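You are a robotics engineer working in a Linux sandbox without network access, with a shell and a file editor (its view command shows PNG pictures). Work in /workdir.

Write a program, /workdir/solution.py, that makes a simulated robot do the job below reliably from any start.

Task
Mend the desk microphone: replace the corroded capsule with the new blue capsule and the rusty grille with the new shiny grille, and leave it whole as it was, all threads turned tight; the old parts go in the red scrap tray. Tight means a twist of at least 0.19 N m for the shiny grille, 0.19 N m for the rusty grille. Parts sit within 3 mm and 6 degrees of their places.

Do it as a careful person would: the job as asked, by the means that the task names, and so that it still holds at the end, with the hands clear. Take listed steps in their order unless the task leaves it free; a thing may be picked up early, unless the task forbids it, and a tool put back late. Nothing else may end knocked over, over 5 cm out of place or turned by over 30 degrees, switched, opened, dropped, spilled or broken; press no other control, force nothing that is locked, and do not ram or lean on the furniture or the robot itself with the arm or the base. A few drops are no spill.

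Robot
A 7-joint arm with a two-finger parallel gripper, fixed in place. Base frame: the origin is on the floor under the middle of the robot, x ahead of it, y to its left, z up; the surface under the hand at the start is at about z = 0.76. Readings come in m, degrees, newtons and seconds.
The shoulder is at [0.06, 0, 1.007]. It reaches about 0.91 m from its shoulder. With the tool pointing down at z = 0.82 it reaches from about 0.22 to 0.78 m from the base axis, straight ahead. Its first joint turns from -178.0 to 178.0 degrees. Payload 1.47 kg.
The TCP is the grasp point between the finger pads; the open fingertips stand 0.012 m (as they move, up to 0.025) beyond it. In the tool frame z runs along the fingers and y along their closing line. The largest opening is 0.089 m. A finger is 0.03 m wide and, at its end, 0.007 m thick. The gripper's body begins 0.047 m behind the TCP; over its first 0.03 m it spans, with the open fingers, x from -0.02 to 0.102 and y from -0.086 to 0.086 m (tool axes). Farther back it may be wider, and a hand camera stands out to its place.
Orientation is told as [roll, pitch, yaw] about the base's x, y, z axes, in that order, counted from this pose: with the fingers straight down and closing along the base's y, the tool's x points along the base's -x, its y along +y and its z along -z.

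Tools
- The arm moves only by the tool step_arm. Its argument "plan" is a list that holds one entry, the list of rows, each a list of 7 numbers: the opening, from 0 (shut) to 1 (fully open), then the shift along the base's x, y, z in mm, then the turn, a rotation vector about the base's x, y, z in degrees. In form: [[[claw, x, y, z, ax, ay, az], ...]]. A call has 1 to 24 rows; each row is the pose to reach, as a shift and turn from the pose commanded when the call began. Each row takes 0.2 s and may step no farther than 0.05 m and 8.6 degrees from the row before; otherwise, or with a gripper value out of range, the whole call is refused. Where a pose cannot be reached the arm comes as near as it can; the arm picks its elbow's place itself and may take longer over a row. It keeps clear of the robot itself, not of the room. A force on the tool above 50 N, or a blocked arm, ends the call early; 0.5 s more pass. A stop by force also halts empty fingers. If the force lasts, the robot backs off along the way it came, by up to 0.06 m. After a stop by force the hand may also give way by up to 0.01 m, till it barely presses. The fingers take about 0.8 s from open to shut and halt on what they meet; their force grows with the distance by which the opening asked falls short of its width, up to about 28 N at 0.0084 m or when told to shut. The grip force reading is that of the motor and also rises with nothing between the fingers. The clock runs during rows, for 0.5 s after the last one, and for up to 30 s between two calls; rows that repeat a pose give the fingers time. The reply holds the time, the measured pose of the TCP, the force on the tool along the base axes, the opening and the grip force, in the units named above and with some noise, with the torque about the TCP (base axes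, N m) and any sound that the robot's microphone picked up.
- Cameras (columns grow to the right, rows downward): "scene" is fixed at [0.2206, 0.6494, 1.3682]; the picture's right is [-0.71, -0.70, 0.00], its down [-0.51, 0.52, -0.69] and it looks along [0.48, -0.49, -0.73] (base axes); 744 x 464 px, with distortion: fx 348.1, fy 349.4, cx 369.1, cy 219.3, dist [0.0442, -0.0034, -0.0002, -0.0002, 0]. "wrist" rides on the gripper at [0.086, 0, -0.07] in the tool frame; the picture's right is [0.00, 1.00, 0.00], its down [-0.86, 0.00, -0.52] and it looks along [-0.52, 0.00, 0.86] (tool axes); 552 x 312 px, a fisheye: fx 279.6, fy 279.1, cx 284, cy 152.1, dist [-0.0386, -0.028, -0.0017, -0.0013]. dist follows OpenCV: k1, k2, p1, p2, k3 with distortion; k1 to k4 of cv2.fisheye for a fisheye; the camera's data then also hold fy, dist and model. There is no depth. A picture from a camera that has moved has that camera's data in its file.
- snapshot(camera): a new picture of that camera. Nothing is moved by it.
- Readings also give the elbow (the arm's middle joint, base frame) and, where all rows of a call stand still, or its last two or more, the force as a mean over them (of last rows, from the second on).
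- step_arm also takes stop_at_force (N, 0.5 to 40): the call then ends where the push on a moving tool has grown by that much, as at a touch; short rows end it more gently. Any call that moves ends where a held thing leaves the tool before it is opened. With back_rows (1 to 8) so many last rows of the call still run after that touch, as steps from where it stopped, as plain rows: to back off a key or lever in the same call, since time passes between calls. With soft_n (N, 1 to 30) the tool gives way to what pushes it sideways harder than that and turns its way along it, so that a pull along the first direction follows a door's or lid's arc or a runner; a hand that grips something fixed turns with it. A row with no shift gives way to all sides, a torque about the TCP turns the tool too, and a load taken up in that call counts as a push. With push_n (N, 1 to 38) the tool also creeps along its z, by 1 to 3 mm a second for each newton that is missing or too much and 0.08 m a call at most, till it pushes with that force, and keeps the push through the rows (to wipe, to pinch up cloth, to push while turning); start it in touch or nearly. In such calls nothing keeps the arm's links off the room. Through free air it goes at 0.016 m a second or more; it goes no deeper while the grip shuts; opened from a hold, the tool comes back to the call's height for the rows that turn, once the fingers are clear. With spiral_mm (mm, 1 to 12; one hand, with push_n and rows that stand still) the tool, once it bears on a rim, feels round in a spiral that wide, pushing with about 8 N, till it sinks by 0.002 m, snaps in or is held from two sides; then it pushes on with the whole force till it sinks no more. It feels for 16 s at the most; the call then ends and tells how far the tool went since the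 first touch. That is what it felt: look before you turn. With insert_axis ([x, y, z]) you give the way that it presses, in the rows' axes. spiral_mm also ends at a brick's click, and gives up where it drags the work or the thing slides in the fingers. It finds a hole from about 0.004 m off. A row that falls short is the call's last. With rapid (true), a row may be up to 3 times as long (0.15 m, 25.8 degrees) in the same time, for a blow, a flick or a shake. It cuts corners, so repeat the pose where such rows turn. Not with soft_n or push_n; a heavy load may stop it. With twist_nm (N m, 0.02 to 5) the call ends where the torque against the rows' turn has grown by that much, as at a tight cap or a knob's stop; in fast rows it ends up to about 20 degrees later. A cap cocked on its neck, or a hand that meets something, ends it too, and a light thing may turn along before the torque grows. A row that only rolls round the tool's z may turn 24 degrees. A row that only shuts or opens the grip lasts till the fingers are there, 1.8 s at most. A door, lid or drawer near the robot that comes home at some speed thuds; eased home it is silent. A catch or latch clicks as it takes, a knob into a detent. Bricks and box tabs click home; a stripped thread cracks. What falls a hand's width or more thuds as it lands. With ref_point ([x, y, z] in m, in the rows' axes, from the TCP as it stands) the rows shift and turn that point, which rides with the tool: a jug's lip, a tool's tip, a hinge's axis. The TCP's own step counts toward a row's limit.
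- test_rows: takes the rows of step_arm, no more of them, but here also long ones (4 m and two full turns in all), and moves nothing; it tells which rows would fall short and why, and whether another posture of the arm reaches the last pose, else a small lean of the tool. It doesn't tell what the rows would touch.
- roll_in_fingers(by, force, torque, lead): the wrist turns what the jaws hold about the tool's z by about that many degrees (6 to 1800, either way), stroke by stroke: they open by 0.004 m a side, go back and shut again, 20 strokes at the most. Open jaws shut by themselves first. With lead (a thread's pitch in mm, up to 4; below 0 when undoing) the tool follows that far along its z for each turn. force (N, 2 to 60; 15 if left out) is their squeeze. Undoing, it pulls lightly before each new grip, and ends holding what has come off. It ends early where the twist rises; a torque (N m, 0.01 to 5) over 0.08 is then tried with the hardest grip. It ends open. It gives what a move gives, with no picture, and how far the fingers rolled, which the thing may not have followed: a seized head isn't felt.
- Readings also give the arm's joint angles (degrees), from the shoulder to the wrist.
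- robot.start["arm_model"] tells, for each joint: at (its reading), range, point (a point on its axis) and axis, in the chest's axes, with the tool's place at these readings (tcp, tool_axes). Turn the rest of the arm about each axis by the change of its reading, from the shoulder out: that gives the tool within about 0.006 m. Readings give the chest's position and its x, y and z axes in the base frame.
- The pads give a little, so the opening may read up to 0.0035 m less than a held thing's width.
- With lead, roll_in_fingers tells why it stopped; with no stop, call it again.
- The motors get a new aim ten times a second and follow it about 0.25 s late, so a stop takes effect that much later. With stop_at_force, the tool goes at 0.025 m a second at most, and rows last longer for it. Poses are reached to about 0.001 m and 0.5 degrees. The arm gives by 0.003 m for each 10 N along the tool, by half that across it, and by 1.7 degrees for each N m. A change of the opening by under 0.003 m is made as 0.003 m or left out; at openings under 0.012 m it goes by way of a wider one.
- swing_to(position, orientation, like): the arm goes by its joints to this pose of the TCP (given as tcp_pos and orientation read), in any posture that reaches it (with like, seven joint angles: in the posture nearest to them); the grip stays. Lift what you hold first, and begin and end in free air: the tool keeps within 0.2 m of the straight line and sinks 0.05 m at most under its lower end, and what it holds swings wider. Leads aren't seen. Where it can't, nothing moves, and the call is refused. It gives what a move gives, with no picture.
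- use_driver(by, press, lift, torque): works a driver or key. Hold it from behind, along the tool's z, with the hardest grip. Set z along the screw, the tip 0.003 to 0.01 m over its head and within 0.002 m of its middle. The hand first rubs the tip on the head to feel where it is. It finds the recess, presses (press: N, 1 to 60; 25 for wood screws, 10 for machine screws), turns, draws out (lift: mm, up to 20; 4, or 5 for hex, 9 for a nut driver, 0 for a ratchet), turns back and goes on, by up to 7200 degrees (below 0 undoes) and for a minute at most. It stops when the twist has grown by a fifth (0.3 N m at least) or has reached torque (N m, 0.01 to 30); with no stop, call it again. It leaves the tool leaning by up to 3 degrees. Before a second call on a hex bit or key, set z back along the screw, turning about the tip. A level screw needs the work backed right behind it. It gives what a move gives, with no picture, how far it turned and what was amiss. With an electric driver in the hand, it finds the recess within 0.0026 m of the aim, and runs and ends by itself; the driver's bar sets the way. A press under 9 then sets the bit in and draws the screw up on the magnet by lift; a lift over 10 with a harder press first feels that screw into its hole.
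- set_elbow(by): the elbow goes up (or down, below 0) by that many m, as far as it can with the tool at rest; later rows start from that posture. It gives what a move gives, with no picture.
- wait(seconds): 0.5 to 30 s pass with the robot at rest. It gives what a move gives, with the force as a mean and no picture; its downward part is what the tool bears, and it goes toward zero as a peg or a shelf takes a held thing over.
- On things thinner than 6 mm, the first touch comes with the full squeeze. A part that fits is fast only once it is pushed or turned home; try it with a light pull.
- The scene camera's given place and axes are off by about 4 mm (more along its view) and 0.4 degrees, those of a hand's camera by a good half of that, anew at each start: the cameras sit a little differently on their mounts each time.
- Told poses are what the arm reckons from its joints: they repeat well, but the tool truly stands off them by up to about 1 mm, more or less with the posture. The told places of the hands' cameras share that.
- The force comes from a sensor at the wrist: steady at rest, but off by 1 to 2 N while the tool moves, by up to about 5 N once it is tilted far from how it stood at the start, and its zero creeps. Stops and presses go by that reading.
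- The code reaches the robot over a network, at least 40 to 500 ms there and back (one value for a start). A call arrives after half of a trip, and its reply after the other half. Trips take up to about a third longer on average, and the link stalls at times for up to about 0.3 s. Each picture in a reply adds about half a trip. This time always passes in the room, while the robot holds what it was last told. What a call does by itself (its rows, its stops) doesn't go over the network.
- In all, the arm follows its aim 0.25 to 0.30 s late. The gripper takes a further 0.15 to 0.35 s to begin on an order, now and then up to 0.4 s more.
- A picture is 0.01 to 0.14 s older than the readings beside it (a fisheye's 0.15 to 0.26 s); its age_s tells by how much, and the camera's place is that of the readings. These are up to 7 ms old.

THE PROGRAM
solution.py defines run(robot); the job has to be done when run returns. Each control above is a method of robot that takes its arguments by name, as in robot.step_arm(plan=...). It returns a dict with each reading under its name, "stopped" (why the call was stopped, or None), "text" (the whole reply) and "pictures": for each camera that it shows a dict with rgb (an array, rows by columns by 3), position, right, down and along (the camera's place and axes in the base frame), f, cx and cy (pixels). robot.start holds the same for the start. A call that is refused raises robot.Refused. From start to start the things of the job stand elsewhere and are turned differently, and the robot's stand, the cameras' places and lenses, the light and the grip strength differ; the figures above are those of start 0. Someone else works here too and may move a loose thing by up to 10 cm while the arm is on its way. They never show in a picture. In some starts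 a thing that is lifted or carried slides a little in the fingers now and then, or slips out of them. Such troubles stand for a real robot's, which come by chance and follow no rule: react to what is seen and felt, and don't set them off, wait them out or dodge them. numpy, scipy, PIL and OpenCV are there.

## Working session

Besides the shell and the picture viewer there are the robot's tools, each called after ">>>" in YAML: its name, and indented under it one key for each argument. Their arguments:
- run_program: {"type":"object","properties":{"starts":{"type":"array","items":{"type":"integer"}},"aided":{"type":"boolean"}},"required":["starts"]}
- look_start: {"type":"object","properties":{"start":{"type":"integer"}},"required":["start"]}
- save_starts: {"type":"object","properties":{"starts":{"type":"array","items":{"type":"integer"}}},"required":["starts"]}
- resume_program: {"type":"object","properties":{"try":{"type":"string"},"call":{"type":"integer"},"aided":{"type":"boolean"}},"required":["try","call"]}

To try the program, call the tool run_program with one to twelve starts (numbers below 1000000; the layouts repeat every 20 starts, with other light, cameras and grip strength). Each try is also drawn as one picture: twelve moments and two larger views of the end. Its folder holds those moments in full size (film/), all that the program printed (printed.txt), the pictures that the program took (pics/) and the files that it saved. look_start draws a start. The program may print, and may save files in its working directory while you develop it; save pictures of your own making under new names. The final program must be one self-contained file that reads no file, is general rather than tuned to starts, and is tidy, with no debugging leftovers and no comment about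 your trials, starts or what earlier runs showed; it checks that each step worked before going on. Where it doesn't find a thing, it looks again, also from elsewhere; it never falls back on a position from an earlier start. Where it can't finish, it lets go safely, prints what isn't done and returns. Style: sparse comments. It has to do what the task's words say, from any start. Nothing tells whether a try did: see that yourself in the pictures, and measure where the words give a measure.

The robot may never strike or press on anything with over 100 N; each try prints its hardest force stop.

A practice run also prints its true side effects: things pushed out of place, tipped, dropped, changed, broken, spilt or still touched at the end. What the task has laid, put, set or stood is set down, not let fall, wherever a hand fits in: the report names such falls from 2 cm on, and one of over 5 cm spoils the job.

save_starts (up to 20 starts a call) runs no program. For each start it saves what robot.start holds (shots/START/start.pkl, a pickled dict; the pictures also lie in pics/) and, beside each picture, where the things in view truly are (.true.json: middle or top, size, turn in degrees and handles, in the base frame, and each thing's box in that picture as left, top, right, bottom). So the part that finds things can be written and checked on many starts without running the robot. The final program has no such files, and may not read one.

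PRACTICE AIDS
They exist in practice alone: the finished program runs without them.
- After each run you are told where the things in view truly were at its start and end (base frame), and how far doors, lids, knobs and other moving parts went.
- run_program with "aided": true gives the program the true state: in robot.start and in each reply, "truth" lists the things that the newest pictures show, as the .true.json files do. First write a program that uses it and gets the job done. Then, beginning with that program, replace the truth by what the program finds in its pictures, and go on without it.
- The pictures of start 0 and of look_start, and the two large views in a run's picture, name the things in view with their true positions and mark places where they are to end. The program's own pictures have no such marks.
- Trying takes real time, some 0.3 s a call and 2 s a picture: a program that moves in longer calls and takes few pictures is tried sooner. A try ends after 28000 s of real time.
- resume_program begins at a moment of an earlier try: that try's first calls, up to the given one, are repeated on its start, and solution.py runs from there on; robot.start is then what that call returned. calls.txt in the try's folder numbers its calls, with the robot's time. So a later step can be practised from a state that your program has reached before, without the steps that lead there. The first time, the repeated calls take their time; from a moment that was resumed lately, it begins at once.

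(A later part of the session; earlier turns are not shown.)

View /tmp/a.png

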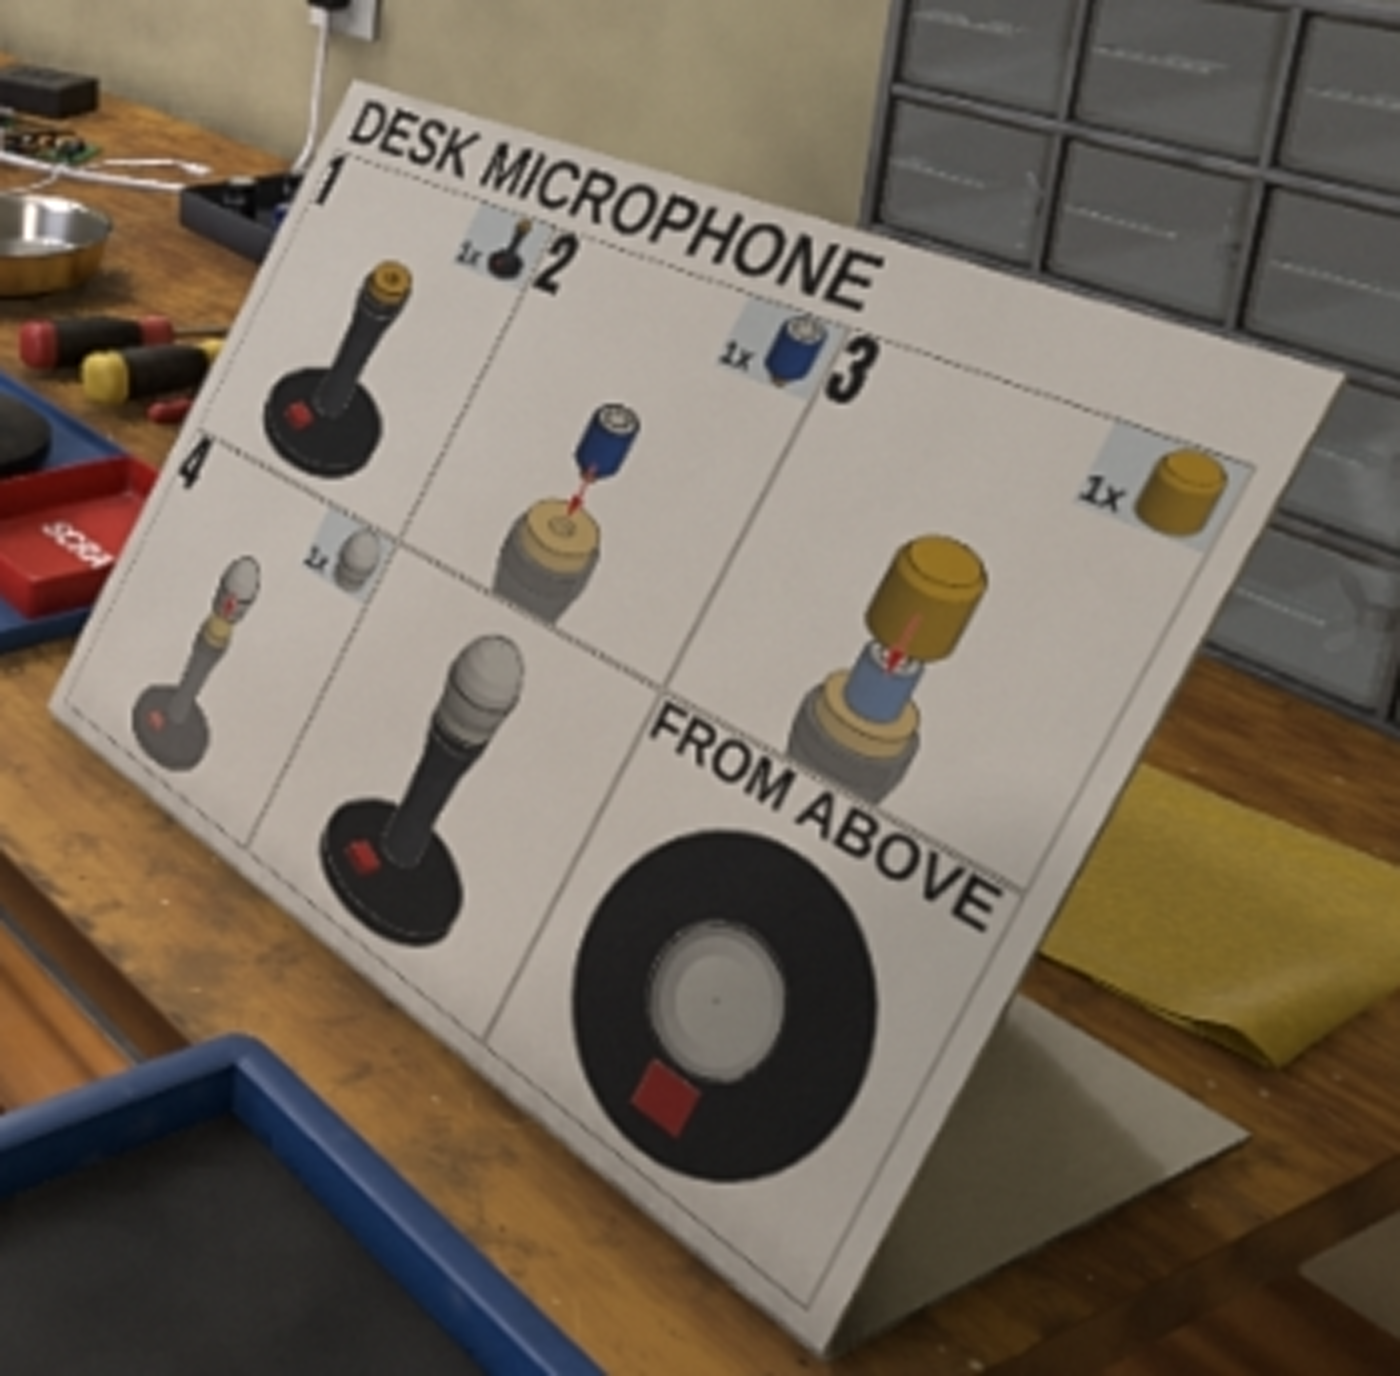

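View /tmp/m_scene1.png

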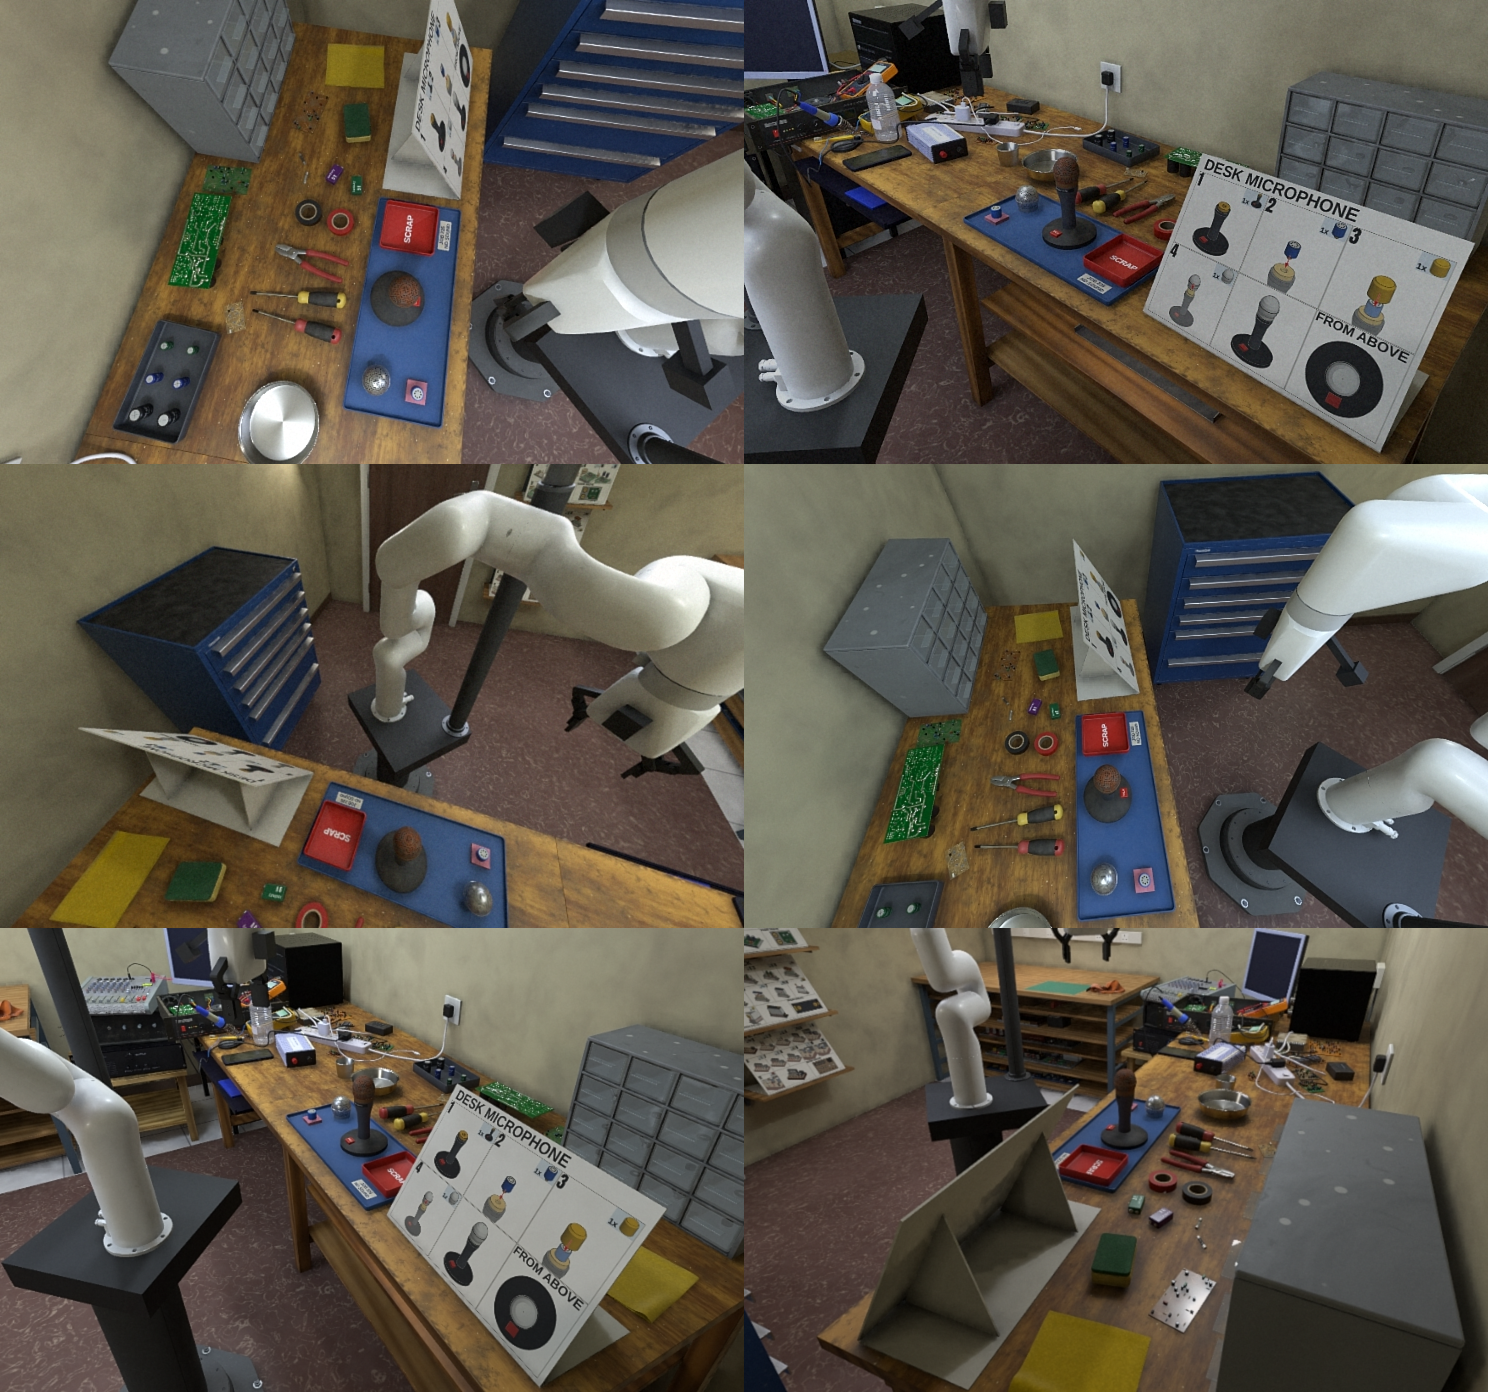

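View /tmp/m_scene2.png

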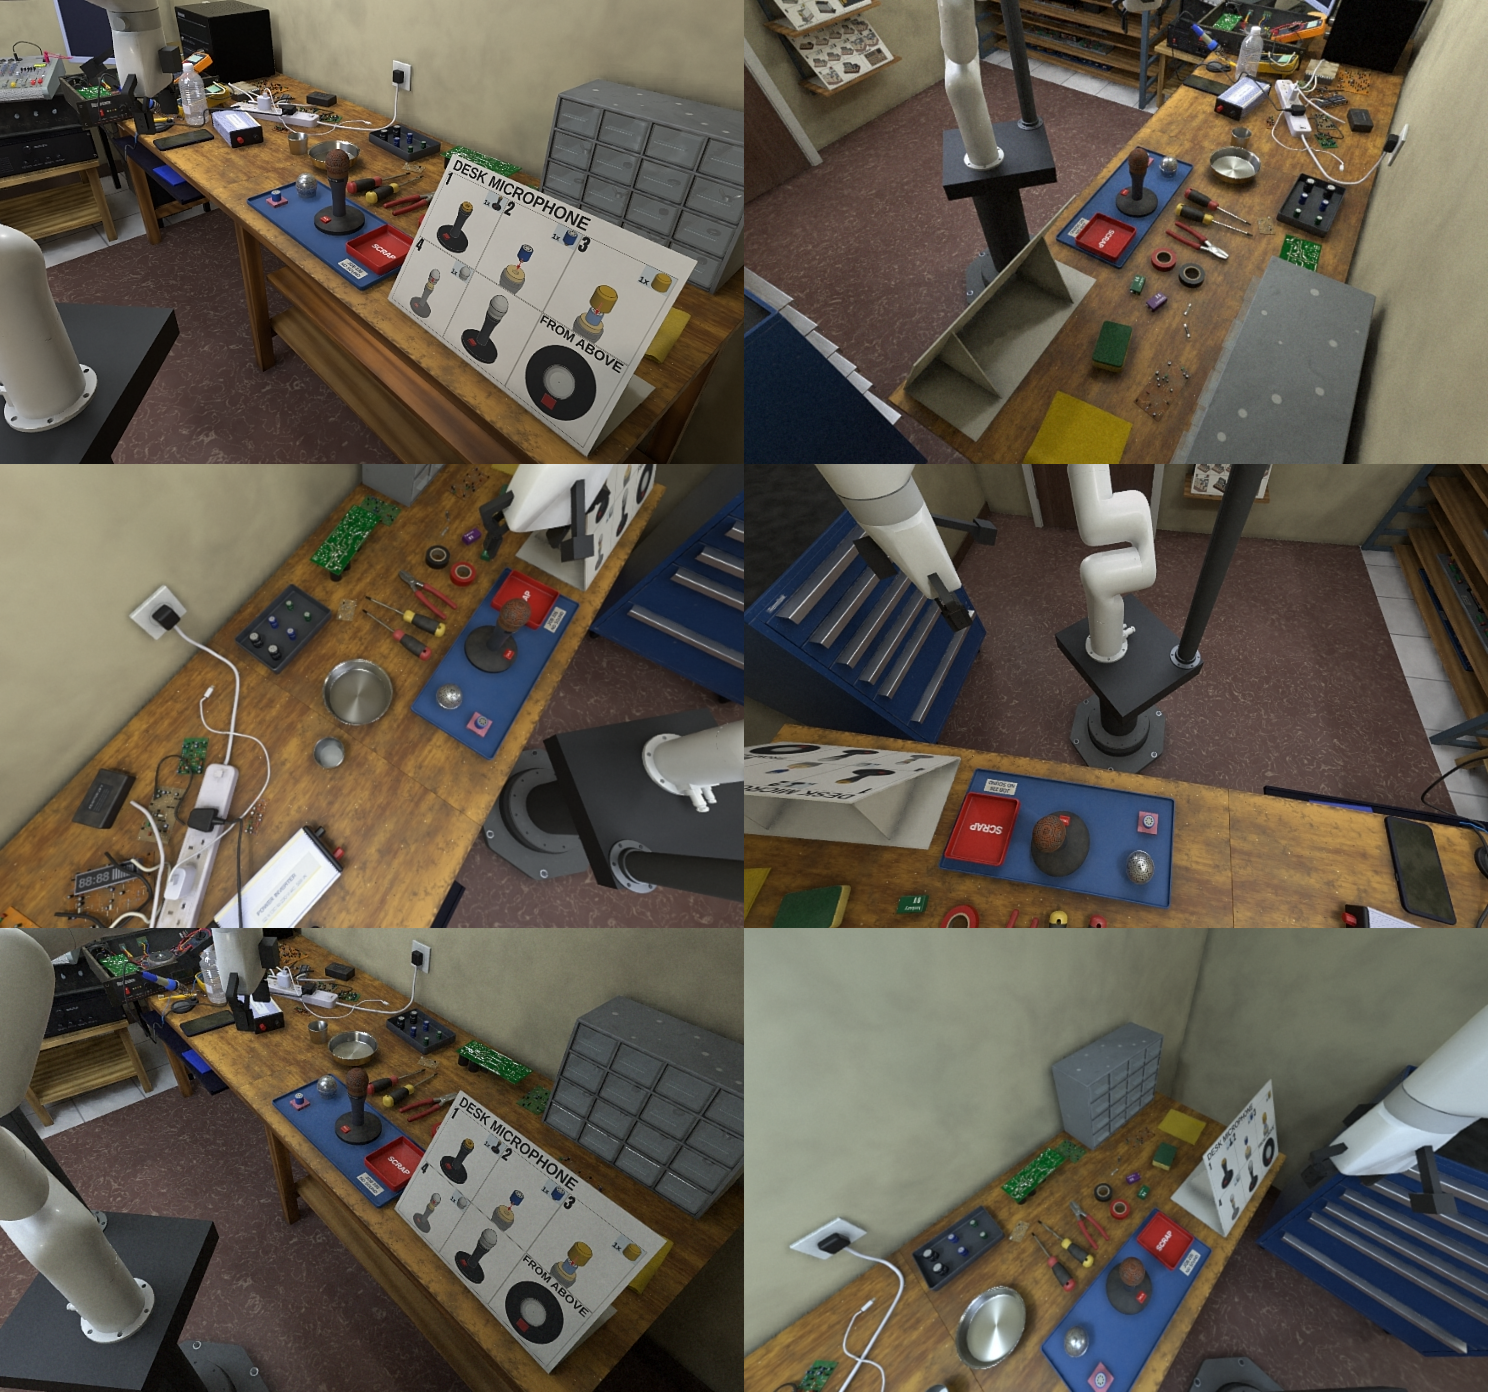

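```bash
mkdir -p /workdir/dev; cd /workdir; cat > dev/lib.py <<'E'
import numpy as np, pickle, cv2
from scipy.spatial.transform import Rotation as Rot

class Arm:
    def __init__(s, robot):
        s.r=robot; s.last=robot.start; s.claw=min(1,s.last['width']/0.089); s.n=0; s.T={}
        if s.last['finger_force']>5: s.claw=0.0
        s.note(s.last,'start')
    def note(s,rep,tag,full=False):
        s.last=rep
        for t in rep.get('truth',[]) if isinstance(rep.get('truth',[]),list) else rep['truth']['things']: s.T[t['name']]=t
        print(f"[{tag}] t={rep['clock']} p={rep['tcp_pos']} o={rep['orientation']} F={rep['wrist_force']} M={rep['wrist_torque']} w={rep['width']} g={rep['finger_force']} j7={rep['joint angles'][6]} stop={rep['stopped']} pics={list(rep.get('pictures',{}))}")
        extra=[l for l in rep['text'].split('\n') if l.split(':')[0] not in('clock','tcp_pos','orientation','wrist_force','wrist_torque','width','finger_force','joint angles','elbow','chest position','chest axes')]
        if extra: print('     ',extra)
        return rep
    @property
    def p(s): return np.array(s.last['tcp_pos'])
    @property
    def R(s): return Rot.from_euler('xyz',s.last['orientation'],degrees=True)
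    def yaw(s):
        p=s.p; az=np.degrees(np.arctan2(p[1],p[0]-0.06))
        y=s.last['orientation'][2]; ref=az-180-s.last['joint angles'][6]
        return ref+(y-ref+180)%360-180
    def step(s,rows,tag='step',**k):
        return s.note(s.r.step_arm(plan=[[[float(x) for x in r] for r in rows]],**k),tag)
    def go(s,p,yaw=None,claw=None,v=0.04,tilt=0,**k):
        if claw is not None: s.claw=claw
        if yaw is None: yaw=s.yaw()
        p=np.array(p,float)
        while True:
            dy=yaw-s.yaw(); d=p-s.p
            n=max(1,int(np.ceil(max(np.linalg.norm(d)/v,abs(dy)/8))))
            f=min(1,20/n)
            Rt=Rot.from_euler('xyz',[0,tilt,s.yaw()+dy*f],degrees=True)
            rv=(Rt*s.R.inv()).as_rotvec(degrees=True)
            n=min(23,max(min(n,20),int(np.ceil(np.linalg.norm(rv)/8))))
            rows=[[s.claw,*(d*f*1000*i/n),*(rv*i/n)] for i in range(1,n+1)]
            rep=s.step(rows+rows[-1:],'go',**k)
            if f==1 or rep['stopped']: return rep
    def grip(s,claw,n=3,**k):
        s.claw=claw
        return s.step([[claw,0,0,0,0,0,0]]*n,'grip',**k)
    def snap(s,name,cam='wrist'):
        rep=s.r.snapshot(camera=cam)
        if 'tcp_pos' in rep: s.note(rep,'snap '+name)
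        pic=dict(rep['pictures'][cam]); pic['tcp']=s.last['tcp_pos']; pic['ori']=s.last['orientation']; pic['truth']=rep.get('truth'); pic['width']=s.last['width']
        pickle.dump(pic,open(f'x_{name}.pkl','wb'))
        cv2.imwrite(f'x_{name}.png',pic['rgb'][...,::-1])
        return pic
    def show(s,*names):
        for n,t in s.T.items():
            if any(k in n for k in names): print('   T',{k:v for k,v in t.items() if k!='box'})
E
cat dev/lib.py - > solution.py <<'E'
def run(robot):
    a=Arm(robot)
    print(robot.start['truth'])
    print([m for m in dir(robot) if not m.startswith('_')])
    mic=np.array(a.T['rusty grille']['centre']); cap=np.array(a.T['blue capsule']['centre']); sh=np.array(a.T['shiny grille']['centre'])
    r=a.go([mic[0],mic[1],1.06],-45)
    print(r.keys()); print(r['text'])
    a.snap('m0')
    a.go([mic[0],mic[1],0.99],-45); a.snap('m1')
    a.go([mic[0],mic[1],0.99],-135); a.snap('m2')
    a.go([mic[0],mic[1],0.99],-225); a.snap('m3')
    a.go([sh[0],sh[1],0.99],-135)
    a.go([sh[0],sh[1],0.86],-135); a.snap('s1')
    a.go([sh[0],sh[1],0.86],-45); a.snap('s2')
    a.go([cap[0],cap[1],0.86],-45); a.snap('c1')
    a.go([cap[0],cap[1],0.86],20)
    a.go([cap[0],cap[1],0.81],20); a.snap('c2'); a.snap('sc','scene')
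    a.go([cap[0],cap[1],0.99],20)
E
```

```text
(no output)
```

>>> run_program:
  starts: [0]
  aided: true

```text
start 0: the program ran to its end; ended at 25 s after 20 calls; force stops 0; side effects: none; picture: runs/002_start0/film.png
truly, at the start (base frame, m): blue capsule middle [0.242, 0.419, 0.781], turned -45.0 degrees; shiny grille middle [0.309, 0.472, 0.794], turned -45.0 degrees; rusty grille middle [0.411, 0.341, 0.922], turned -45.0 degrees; mic scrap top [0.523, 0.224, 0.769], turned -45.0 degrees; desk microphone middle [0.411, 0.341, 0.833], turned -45.0 degrees; microphone job tray middle [0.396, 0.325, 0.767], turned -45.0 degrees; red scrap tray middle [0.523, 0.224, 0.777], turned -45.0 degrees; flat screwdriver middle [0.541, 0.52, 0.775], turned 50.0 degrees; cross screwdriver middle [0.495, 0.552, 0.775], turned 39.0 degrees; pliers middle [0.599, 0.447, 0.768], turned 35.0 degrees; insulating tape middle [0.629, 0.347, 0.769], turned -45.0 degrees
truly, at the end (base frame, m): blue capsule middle [0.242, 0.419, 0.781], turned -45.0 degrees; shiny grille middle [0.309, 0.472, 0.794], turned -45.0 degrees; rusty grille middle [0.411, 0.341, 0.922], turned -45.0 degrees; mic scrap top [0.523, 0.224, 0.769], turned -45.0 degrees; desk microphone middle [0.411, 0.341, 0.833], turned -45.0 degrees; microphone job tray middle [0.396, 0.325, 0.767], turned -45.0 degrees; steel parts dish middle [0.353, 0.665, 0.781], turned -45.0 degrees; cross screwdriver middle [0.495, 0.552, 0.775], turned 39.0 degrees; flat screwdriver middle [0.541, 0.52, 0.775], turned 50.0 degrees; steel cup middle [0.233, 0.743, 0.785], turned -45.0 degrees; red scrap tray middle [0.523, 0.224, 0.777], turned -45.0 degrees; pliers middle [0.599, 0.447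, 0.768], turned 35.0 degrees
 2.0
tcp_pos: [0.4113, 0.3409, 1.0596]
orientation: [-0.2, 0.1, -44.9]
wrist_force: [0.0, 0.1, 0.4]
wrist_torque: [-0.03, 0.01, 0.01]
width: 0.0888
finger_force: 0.1
joint angles: [41.6, 2.1, 2.6, 99.2, 0.0, 78.9, -90.9]
elbow: [0.1058, 0.0442, 1.2981]
joints allow a turn about the tool's z of: [260.0, -80.0]
chest position: [0.0, -0.0002, 1.007]
chest axes: [[1.0, 0.0, 0.0], [0.0, 1.0, 0.0], [0.0, 0.0, 1.0]]
[go] t=3.3 p=[0.4108, 0.3407, 0.9904] o=[0.1, 0.1, -44.8] F=[-0.1, 0.0, 0.3] M=[0.01, 0.0, 0.0] w=0.0888 g=0.1 j7=-91.0 stop=None pics=[]
      ["joints allow a turn about the tool's z of: [260.0, -80.0]"]
[go] t=6.5 p=[0.4108, 0.3406, 0.9905] o=[0.0, 0.0, -135.4] F=[0.0, 0.0, 0.1] M=[0.0, 0.02, 0.0] w=0.0888 g=0.1 j7=-0.3 stop=None pics=[]
      ["joints allow a turn about the tool's z of: [170.0, -170.0]"]
[go] t=9.8 p=[0.4111, 0.3413, 0.9901] o=[0.0, -0.1, 135.0] F=[-0.1, 0.0, 0.4] M=[-0.01, -0.01, 0.0] w=0.0888 g=0.1 j7=89.3 stop=None pics=[]
      ["joints allow a turn about the tool's z of: [80.0, -260.0]"]
[go] t=13.1 p=[0.3085, 0.4721, 0.9892] o=[0.2, -0.2, -134.7] F=[0.1, -0.1, 0.3] M=[0.01, 0.03, 0.0] w=0.0888 g=0.1 j7=18.7 stop=None pics=[]
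      ["joints allow a turn about the tool's z of: [160.0, -200.0]"]
[go] t=14.7 p=[0.3097, 0.472, 0.86] o=[-0.2, -0.1, -135.3] F=[-0.3, -0.1, 0.5] M=[0.0, -0.04, 0.01] w=0.0888 g=0.1 j7=20.4 stop=None pics=[]
      ["joints allow a turn about the tool's z of: [160.0, -230.0]"]
[go] t=17.9 p=[0.3093, 0.4721, 0.86] o=[0.1, 0.0, -44.7] F=[0.0, 0.0, 0.2] M=[-0.01, 0.01, 0.0] w=0.0888 g=0.1 j7=-65.4 stop=None pics=[]
      ["joints allow a turn about the tool's z of: [250.0, -140.0]"]
[go] t=19.4 p=[0.2411, 0.4183, 0.8603] o=[0.0, 0.4, -45.3] F=[-0.1, 0.0, 0.3] M=[-0.01, -0.01, 0.0] w=0.0888 g=0.0 j7=-65.3 stop=None pics=[]
      ["joints allow a turn about the tool's z of: [240.0, -110.0]"]
[go] t=22.1 p=[0.2423, 0.4202, 0.8597] o=[-0.1, 0.0, 20.0] F=[0.0, -0.2, 0.2] M=[0.02, 0.01, 0.0] w=0.0888 g=0.1 j7=-129.0 stop=None pics=[]
      ["joints allow a turn about the tool's z of: [310.0, -80.0]"]
[go] t=23.3 p=[0.2418, 0.4187, 0.8104] o=[0.0, -0.3, 20.1] F=[-0.2, -0.1, 0.3] M=[0.01, -0.02, 0.01] w=0.0888 g=0.1 j7=-125.6 stop=None pics=[]
      ["joints allow a turn about the tool's z of: [310.0, -80.0]"]
[go] t=25.3 p=[0.2421, 0.4185, 0.9898] o=[0.0, 0.0, 20.0] F=[0.0, 0.2, 0.5] M=[-0.03, 0.0, 0.0] w=0.0888 g=0.0 j7=-135.3 stop=None pics=[]
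      ["joints allow a turn about the tool's z of: [310.0, -40.0]"]
```

```bash
cd /workdir; ls runs/002_start0 runs/002_start0/*/; head -c 3500 runs/002_start0/printed.txt | cut -c1-700; cat runs/002_start0/calls.txt | head -5 | cut -c1-300
cat > dev/mont.py <<'E'
import sys,cv2,numpy as np
out,cols,sc=sys.argv[1],int(sys.argv[2]),float(sys.argv[3])
ims=[]
for f in sys.argv[4:]:
    crop=None
    if '@' in f: f,c=f.split('@'); crop=list(map(int,c.split(',')))
    i=cv2.imread(f)
    if crop: i=i[crop[1]:crop[3],crop[0]:crop[2]]
    i=cv2.resize(i,None,fx=sc,fy=sc,interpolation=cv2.INTER_CUBIC if sc>1 else cv2.INTER_AREA)
    cv2.putText(i,f.split('/')[-1][:-4],(3,14),0,0.5,(0,255,255),1)
    ims.append(i)
h=max(i.shape[0] for i in ims); w=max(i.shape[1] for i in ims)
ims=[cv2.copyMakeBorder(i,0,h-i.shape[0],0,w-i.shape[1],0) for i in ims]
while len(ims)%cols: ims.append(np.zeros_like(ims[0]))
cv2.imwrite(out,np.vstack([np.hstack(ims[i:i+cols]) for i in range(0,len(ims),cols)]))
E
cd runs/002_start0; python3 ../../dev/mont.py /tmp/a.png 2 1.5 $(find . -name 'x_m[013].png' | sort) $(find . -name 'x_s1.png') $(find . -name 'x_c?.png'|sort)
```

```text
runs/002_start0:
calls.txt
film
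film.png
pics
printed.txt
solution.py
x_c1.pkl
x_c1.png
x_c2.pkl
x_c2.png
x_m0.pkl
x_m0.png
x_m1.pkl
x_m1.png
x_m2.pkl
x_m2.png
x_m3.pkl
x_m3.png
x_s1.pkl
x_s1.png
x_s2.pkl
x_s2.png
x_sc.pkl
x_sc.png

runs/002_start0/film/:
00_0s.png
01_0s.png
02_7s.png
03_7s.png
04_13s.png
05_13s.png
06_19s.png
07_19s.png
08_23s.png
09_23s.png
10_25s.png
11_25s.png

runs/002_start0/pics/:
000_scene.json
000_scene.png
000_wrist.json
000_wrist.png
002_wrist.json
002_wrist.png
004_wrist.json
004_wrist.png
007_wrist.json
007_wrist.png
009_wrist.json
009_wrist.png
013_wrist.json
013_wrist.png
015_wrist.json
015_wrist.png
018_wrist.json
018_wrist.png
021_wrist.json
021_wrist.png
022_scene.json
022_scene.png
[start] t=0.0 p=[0.39, 0.3349, 1.1369] o=[0.1, 0.0, 0.2] F=[0.0, 0.0, 0.0] M=[0.0, 0.0, 0.0] w=0.0888 g=0.1 j7=-134.8 stop=None pics=['scene', 'wrist']
[{'name': 'blue capsule', 'centre': [0.242, 0.419, 0.781], 'size': [0.024, 0.024, 0.03], 'yaw': -45.0, 'tilt': 0, 'foot_top_z': [0.766, 0.796]}, {'name': 'shiny grille', 'centre': [0.309, 0.472, 0.794], 'size': [0.055, 0.055, 0.058], 'yaw': -45.0, 'tilt': 0, 'foot_top_z': [0.765, 0.823]}, {'name': 'rusty grille', 'centre': [0.411, 0.341, 0.922], 'size': [0.055, 0.055, 0.058], 'yaw': -45.0, 'tilt': 0, 'foot_top_z': [0.893, 0.951]}, {'name': 'mic scrap', 'top': [0.523, 0.224, 0.769], 'size': [0.109, 0.119], 'yaw': -45.0}, {'name': 'desk microphone', 'centre': [0.411, 0.341, 0.833], 'size': [0.12, 0.12, 0.137], 'yaw': -45.0, 'tilt': 0, 'foot_top_z': [0.765, 0.902]}, {'name': 'microphone job tra
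['Refused', 'start']
[go] t=2.0 p=[0.4113, 0.3409, 1.0596] o=[-0.2, 0.1, -44.9] F=[0.0, 0.1, 0.4] M=[-0.03, 0.01, 0.01] w=0.0888 g=0.1 j7=-90.9 stop=None pics=[]
      ["joints allow a turn about the tool's z of: [260.0, -80.0]"]
dict_keys(['stopped', 'text', 'clock', 'tcp_pos', 'orientation', 'wrist_force', 'wrist_torque', 'width', 'finger_force', 'joint angles', 'elbow', "joints allow a turn about the tool's z of", 'chest position', 'chest axes', 'truth', 'pictures'])
clock: 2.0
tcp_pos: [0.4113, 0.3409, 1.0596]
orientation: [-0.2, 0.1, -44.9]
wrist_force: [0.0, 0.1, 0.4]
wrist_torque: [-0.03, 0.01, 0.01]
width: 0.0888
finger_force: 0.1
joint angles: [41.6, 2.1, 2.6, 99.2, 0.0, 78.9, -90.9]
elbow: [0.1058, 0.0442, 1.2981]
joints allow a turn about the tool's z of: [260.0, -80.0]
chest position: [0.0, -0.0002, 1.007]
chest axes: [[1.0, 0.0, 0.0], [0.0, 1.0, 0.0], [0.0, 0.0, 1.0]]
[go] t=3.3 p=[0.4108, 0.3407, 0.9904] o=[0.1, 0.1, -44.8] F=[-0.1, 0.0, 0.3] M=[0.01, 0.0, 0.0] w=0.0888 g=0.1 j7=-91.0 stop=None pics=[]
      ["joints allow a turn about the tool's z of: [260.0, -80.0]"]
[go] t=6.5 p=[0.4108, 0.3406, 0.9905] o=[0.0, 0.0, -135.4] F=[0.0, 0.0, 0.1] M=[0.0, 0.02, 0.0] w=0.0888 g=0.1 j7=-0.3 stop=None pics=[]
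      ["joints allow a turn about the tool's z of: [170.0, -170.0]"]
[go] t=9.8 p=[0.4111, 0.3413, 0.9901] o=[0.0, -0.1, 135.0] F=[-0.1, 0.0, 0.4] M=[-0.01, -0.01, 0.0] w=0.0888 g=0.1 j7=89.3 stop=None pics=[]
      ["joints allow a turn about the tool's z of: [80.0, -260.0]"]
[go] t=13.1 p=[0.3085, 0.4721, 0.9892] o=[0.2, -0.2, -134.7] F=[0.1, -0.1, 0.3] M=[0.01, 0.03, 0.0] w=0.0888 g=0.1 j7=18.7 stop=None pics=[]
      ["joints allow a turn about the to
1 2.0 s step_arm
2 2.0 s snapshot
3 3.3 s step_arm
4 3.3 s snapshot
5 6.5 s step_arm
```

View /tmp/a.png

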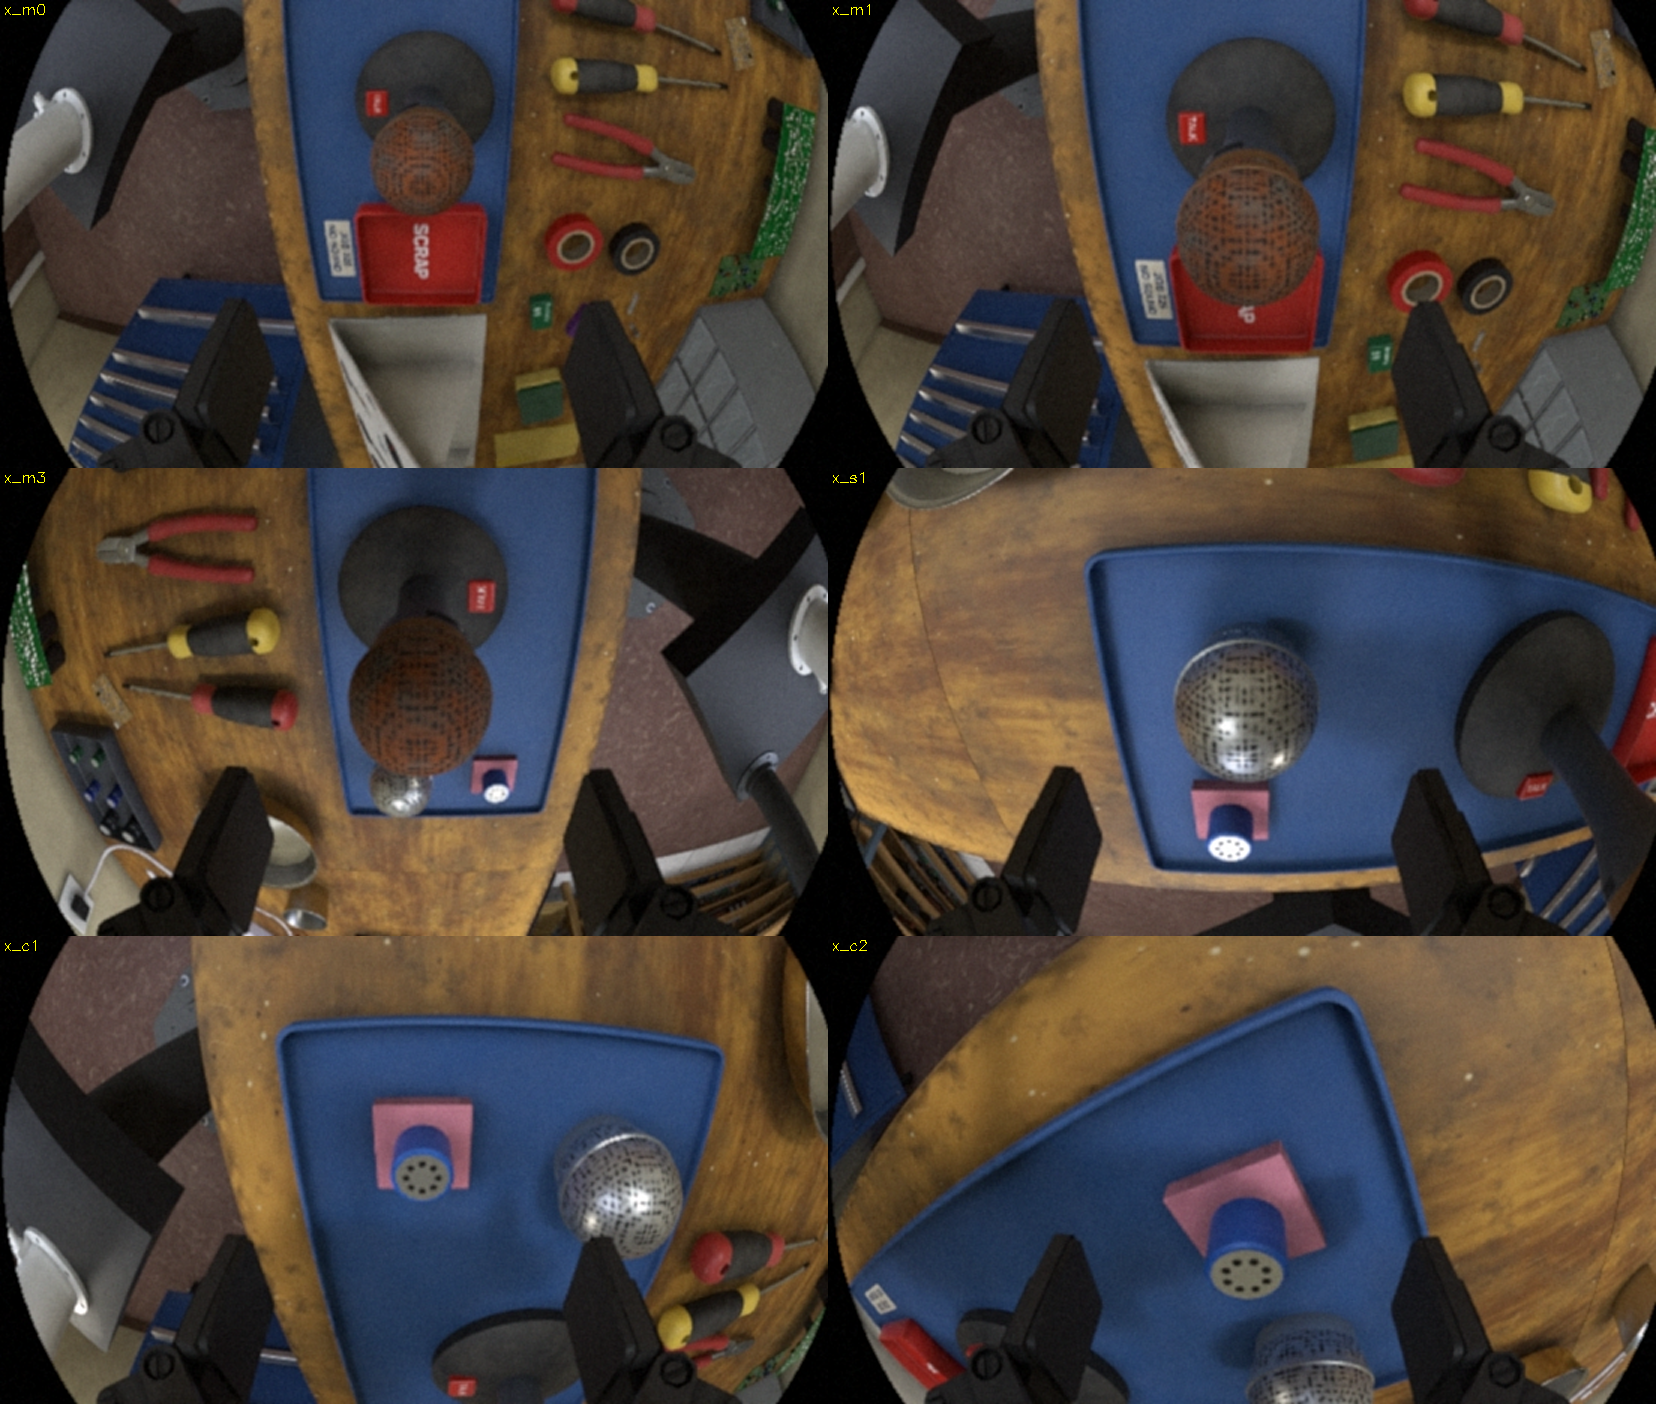

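```bash
cd /workdir; python3 - <<'E'
s=open('dev/lib.py').read()
s=s.replace("'chest axes')]","'chest axes',\"joints allow a turn about the tool's z of\")]")
s=s.replace(" pics={list(rep.get('pictures',{}))}","")
s=s.replace("s.note(s.last,'start')","s.note(s.last,'start'); s.sync()\n    def sync(s): s.cp=s.p; s.cR=s.R")
s=s.replace("""        return s.note(s.r.step_arm(plan=[[[float(x) for x in r] for r in rows]],**k),tag)""",
"""        rep=s.note(s.r.step_arm(plan=[[[float(x) for x in r] for r in rows]],**k),tag)
        s.cp=s.cp+np.array(rows[-1][1:4])/1000; s.cR=Rot.from_rotvec(rows[-1][4:7],degrees=True)*s.cR
        if rep['stopped'] or 'push_n' in k or 'soft_n' in k: s.sync()
        return rep
    def roll(s,**k):
        rep=s.note(s.r.roll_in_fingers(**k),f'roll {k}'); s.sync(); return rep
    def wait(s,t=0.5): return s.note(s.r.wait(seconds=t),'wait')""")
s=s.replace("d=p-s.p","d=p-s.cp").replace("Rt*s.R.inv()","Rt*s.cR.inv()")
open('dev/lib.py','w').write(s)
E
cat dev/lib.py - > solution.py <<'E'
def run(robot):
    a=Arm(robot)
    mic=np.array([0.4112,0.341,0.922])
    u=np.array([np.cos(np.radians(20)),np.sin(np.radians(20)),0])
    a.go(mic-0.03*u+[0,0,0.15],20,tilt=-50)
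    a.go(mic-0.03*u+[0,0,0.025],20,tilt=-50); a.wait(); a.snap('side')
    a.go(mic-0.03*u+[0,0,0.15],20,tilt=-50)
    a.go([mic[0],mic[1],1.05],20)
    a.go([mic[0],mic[1],1.0],-135); a.wait(); a.wait()
    a.go([mic[0],mic[1],0.922],-135); a.wait()
    a.grip(0,1); a.wait(); a.snap('g0')
    a.roll(by=-180,force=30,lead=-2); a.snap('g1'); a.show('grille','desk m')
    a.roll(by=-360,force=30,lead=-2); a.snap('g2'); a.show('grille','desk m')
    a.snap('sc','scene')
E
```

```text
(no output)
```

>>> run_program:
  starts: [0]
  aided: true

```text
start 0: the program ran to its end; ended at 92 s after 19 calls; force stops 0; side effects: none; picture: runs/003_start0/film.png
truly, at the start (base frame, m): blue capsule middle [0.242, 0.419, 0.781], turned -45.0 degrees; shiny grille middle [0.309, 0.472, 0.794], turned -45.0 degrees; rusty grille middle [0.411, 0.341, 0.922], turned -45.0 degrees; mic scrap top [0.523, 0.224, 0.769], turned -45.0 degrees; desk microphone middle [0.411, 0.341, 0.833], turned -45.0 degrees; microphone job tray middle [0.396, 0.325, 0.767], turned -45.0 degrees; red scrap tray middle [0.523, 0.224, 0.777], turned -45.0 degrees; flat screwdriver middle [0.541, 0.52, 0.775], turned 50.0 degrees; cross screwdriver middle [0.495, 0.552, 0.775], turned 39.0 degrees; pliers middle [0.599, 0.447, 0.768], turned 35.0 degrees; insulating tape middle [0.629, 0.347, 0.769], turned -45.0 degrees
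truly, at the end (base frame, m): blue capsule middle [0.242, 0.419, 0.781], turned -45.0 degrees; shiny grille middle [0.309, 0.472, 0.794], turned -45.0 degrees; rusty grille middle [0.411, 0.341, 0.924], turned 136.0 degrees; mic scrap top [0.523, 0.224, 0.769], turned -45.0 degrees; desk microphone middle [0.411, 0.341, 0.833], turned -45.0 degrees; microphone job tray middle [0.396, 0.325, 0.767], turned -45.0 degrees; red scrap tray middle [0.523, 0.224, 0.777], turned -45.0 degrees; flat screwdriver middle [0.541, 0.52, 0.775], turned 50.0 degrees; pliers middle [0.599, 0.447, 0.768], turned 35.0 degrees; cross screwdriver middle [0.495, 0.552, 0.775], turned 39.0 degrees; insulating tape middle [0.629, 0.347, 0.769], turned -45.0 degrees; block battery middle [0.687, 0.261, 0.768], turned -35.0 degrees; insulating tape middle [0.693, 0.396, 0.769], turned -45.0 degrees; steel parts dish middle [0.353, 0.665, 0.781], turned -45.0 degrees; block battery middle [0.743, 0.289, 0.768], turned -65.0 degrees; old timer board middle [0.583, 0.654, 0.764], turned -20.0 degrees
5.1] F=[0.2, 0.0, 0.5] M=[0.0, 0.03, 0.0] w=0.0888 g=0.0 j7=-1.0 stop=None
[wait] t=14.5 p=[0.4115, 0.3409, 1.0] o=[-0.2, -0.2, -135.1] F=[0.1, 0.0, 0.5] M=[0.0, 0.03, 0.0] w=0.0888 g=0.2 j7=-1.1 stop=None
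      ['mean force: [0.14, 0.03, 0.47]']
[wait] t=15.6 p=[0.4115, 0.3409, 0.9999] o=[-0.2, -0.2, -135.1] F=[0.1, -0.1, 0.5] M=[0.01, 0.02, 0.0] w=0.0888 g=0.0 j7=-1.1 stop=None
      ['mean force: [0.12, 0.03, 0.47]']
[go] t=16.8 p=[0.411, 0.3404, 0.9218] o=[-0.2, -0.2, -135.1] F=[-0.3, 0.0, 0.3] M=[-0.01, -0.05, 0.0] w=0.0888 g=0.0 j7=-1.2 stop=None
[wait] t=17.8 p=[0.4111, 0.3405, 0.9222] o=[-0.2, -0.2, -135.1] F=[-0.1, -0.1, 0.3] M=[0.0, -0.02, 0.01] w=0.0888 g=0.0 j7=-1.2 stop=None
      ['mean force: [-0.18, -0.02, 0.32]']
[grip] t=19.9 p=[0.411, 0.341, 0.9224] o=[-0.2, -0.2, -135.1] F=[-0.3, 0.1, 0.4] M=[0.0, -0.02, 0.0] w=0.0543 g=27.7 j7=-1.1 stop=None
      ['mean force: [-0.39, 0.19, 0.45]']
[wait] t=21.0 p=[0.411, 0.341, 0.9224] o=[-0.2, -0.2, -135.1] F=[-0.3, 0.1, 0.5] M=[-0.01, -0.03, 0.0] w=0.0543 g=28.0 j7=-1.1 stop=None
      ['mean force: [-0.34, 0.17, 0.41]']
[roll {'by': -180, 'force': 30, 'lead': -2}] t=52.8 p=[0.4112, 0.3411, 0.9233] o=[-0.3, -0.2, -135.4] F=[0.1, 0.0, 0.5] M=[-0.01, 0.02, 0.0] w=0.068 g=0.1 j7=-0.2 stop=None
      ['mean force: [0.07, -0.19, 0.49]', 'fingers rolled: -180.0', 'strokes: 4']
   T {'name': 'shiny grille', 'centre': [0.309, 0.472, 0.794], 'size': [0.055, 0.055, 0.058], 'yaw': -45.0, 'tilt': 0, 'foot_top_z': [0.765, 0.823]}
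   T {'name': 'rusty grille', 'centre': [0.411, 0.341, 0.923], 'size': [0.055, 0.055, 0.058], 'yaw': 136.0, 'tilt': 0, 'foot_top_z': [0.894, 0.952]}
   T {'name': 'desk microphone', 'centre': [0.411, 0.341, 0.833], 'size': [0.12, 0.12, 0.137], 'yaw': -45.0, 'tilt': 0, 'foot_top_z': [0.765, 0.902]}
[roll {'by': -360, 'force': 30, 'lead': -2}] t=91.4 p=[0.4111, 0.341, 0.9253] o=[-0.7, -0.7, -135.1] F=[0.4, -0.1, 0.6] M=[0.0, 0.06, 0.0] w=0.0672 g=0.2 j7=-0.2 stop=None
      ['mean force: [0.4, -0.16, 0.63]', 'fingers rolled: -360.0', 'strokes: 4']
   T {'name': 'shiny grille', 'centre': [0.309, 0.472, 0.794], 'size': [0.055, 0.055, 0.058], 'yaw': -45.0, 'tilt': 0, 'foot_top_z': [0.765, 0.823]}
   T {'name': 'rusty grille', 'centre': [0.411, 0.341, 0.924], 'size': [0.055, 0.055, 0.058], 'yaw': 136.0, 'tilt': 0, 'foot_top_z': [0.895, 0.953]}
   T {'name': 'desk microphone', 'centre': [0.411, 0.341, 0.833], 'size': [0.12, 0.12, 0.137], 'yaw': -45.0, 'tilt': 0, 'foot_top_z': [0.765, 0.902]}
```

```bash
cd /workdir/runs/003_start0; head -14 printed.txt; cat calls.txt | tail -8; python3 ../../dev/mont.py /tmp/a.png 2 3 x_side.png@140,0,420,312 x_g0.png@140,0,420,312
```

```text
[start] t=0.0 p=[0.39, 0.3349, 1.1369] o=[0.1, 0.0, 0.2] F=[0.0, 0.0, 0.0] M=[0.0, 0.0, 0.0] w=0.0888 g=0.1 j7=-134.8 stop=None
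[go] t=2.2 p=[0.3825, 0.3304, 1.072] o=[0.0, -49.9, 20.2] F=[1.4, 1.4, -1.4] M=[-0.08, 0.0, -0.09] w=0.0888 g=0.1 j7=-118.2 stop=None
[go] t=3.8 p=[0.3828, 0.3308, 0.947] o=[0.0, -49.9, 20.1] F=[1.1, 1.5, -1.6] M=[-0.08, -0.06, -0.1] w=0.0888 g=0.0 j7=-73.9 stop=None
[wait] t=4.8 p=[0.383, 0.3306, 0.9472] o=[0.0, -49.8, 20.1] F=[1.1, 1.4, -1.5] M=[-0.08, -0.05, -0.1] w=0.0888 g=0.1 j7=-74.1 stop=None
      ['mean force: [1.2, 1.47, -1.58]']
[go] t=6.5 p=[0.3824, 0.3304, 1.0726] o=[-0.1, -50.0, 20.2] F=[1.4, 1.6, -1.7] M=[-0.1, -0.04, -0.12] w=0.0888 g=0.0 j7=-118.3 stop=None
[go] t=8.7 p=[0.4107, 0.3412, 1.0504] o=[0.2, -0.1, 20.2] F=[-0.2, 0.0, 0.2] M=[-0.01, -0.02, 0.01] w=0.0888 g=0.1 j7=-156.2 stop=None
[go] t=13.5 p=[0.4115, 0.3409, 0.9997] o=[-0.2, -0.2, -135.1] F=[0.2, 0.0, 0.5] M=[0.0, 0.03, 0.0] w=0.0888 g=0.0 j7=-1.0 stop=None
[wait] t=14.5 p=[0.4115, 0.3409, 1.0] o=[-0.2, -0.2, -135.1] F=[0.1, 0.0, 0.5] M=[0.0, 0.03, 0.0] w=0.0888 g=0.2 j7=-1.1 stop=None
      ['mean force: [0.14, 0.03, 0.47]']
[wait] t=15.6 p=[0.4115, 0.3409, 0.9999] o=[-0.2, -0.2, -135.1] F=[0.1, -0.1, 0.5] M=[0.01, 0.02, 0.0] w=0.0888 g=0.0 j7=-1.1 stop=None
      ['mean force: [0.12, 0.03, 0.47]']
[go] t=16.8 p=[0.411, 0.3404, 0.9218] o=[-0.2, -0.2, -135.1] F=[-0.3, 0.0, 0.3] M=[-0.01, -0.05, 0.0] w=0.0888 g=0.0 j7=-1.2 stop=None
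[wait] t=17.8 p=[0.4111, 0.3405, 0.9222] o=[-0.2, -0.2, -135.1] F=[-0.1, -0.1, 0.3] M=[0.0, -0.02, 0.01] w=0.0888 g=0.0 j7=-1.2 stop=None
12 19.9 s step_arm
13 21.0 s wait
14 21.0 s snapshot
15 52.8 s roll_in_fingers
16 52.8 s snapshot
17 91.4 s roll_in_fingers
18 91.4 s snapshot
19 91.5 s snapshot
```

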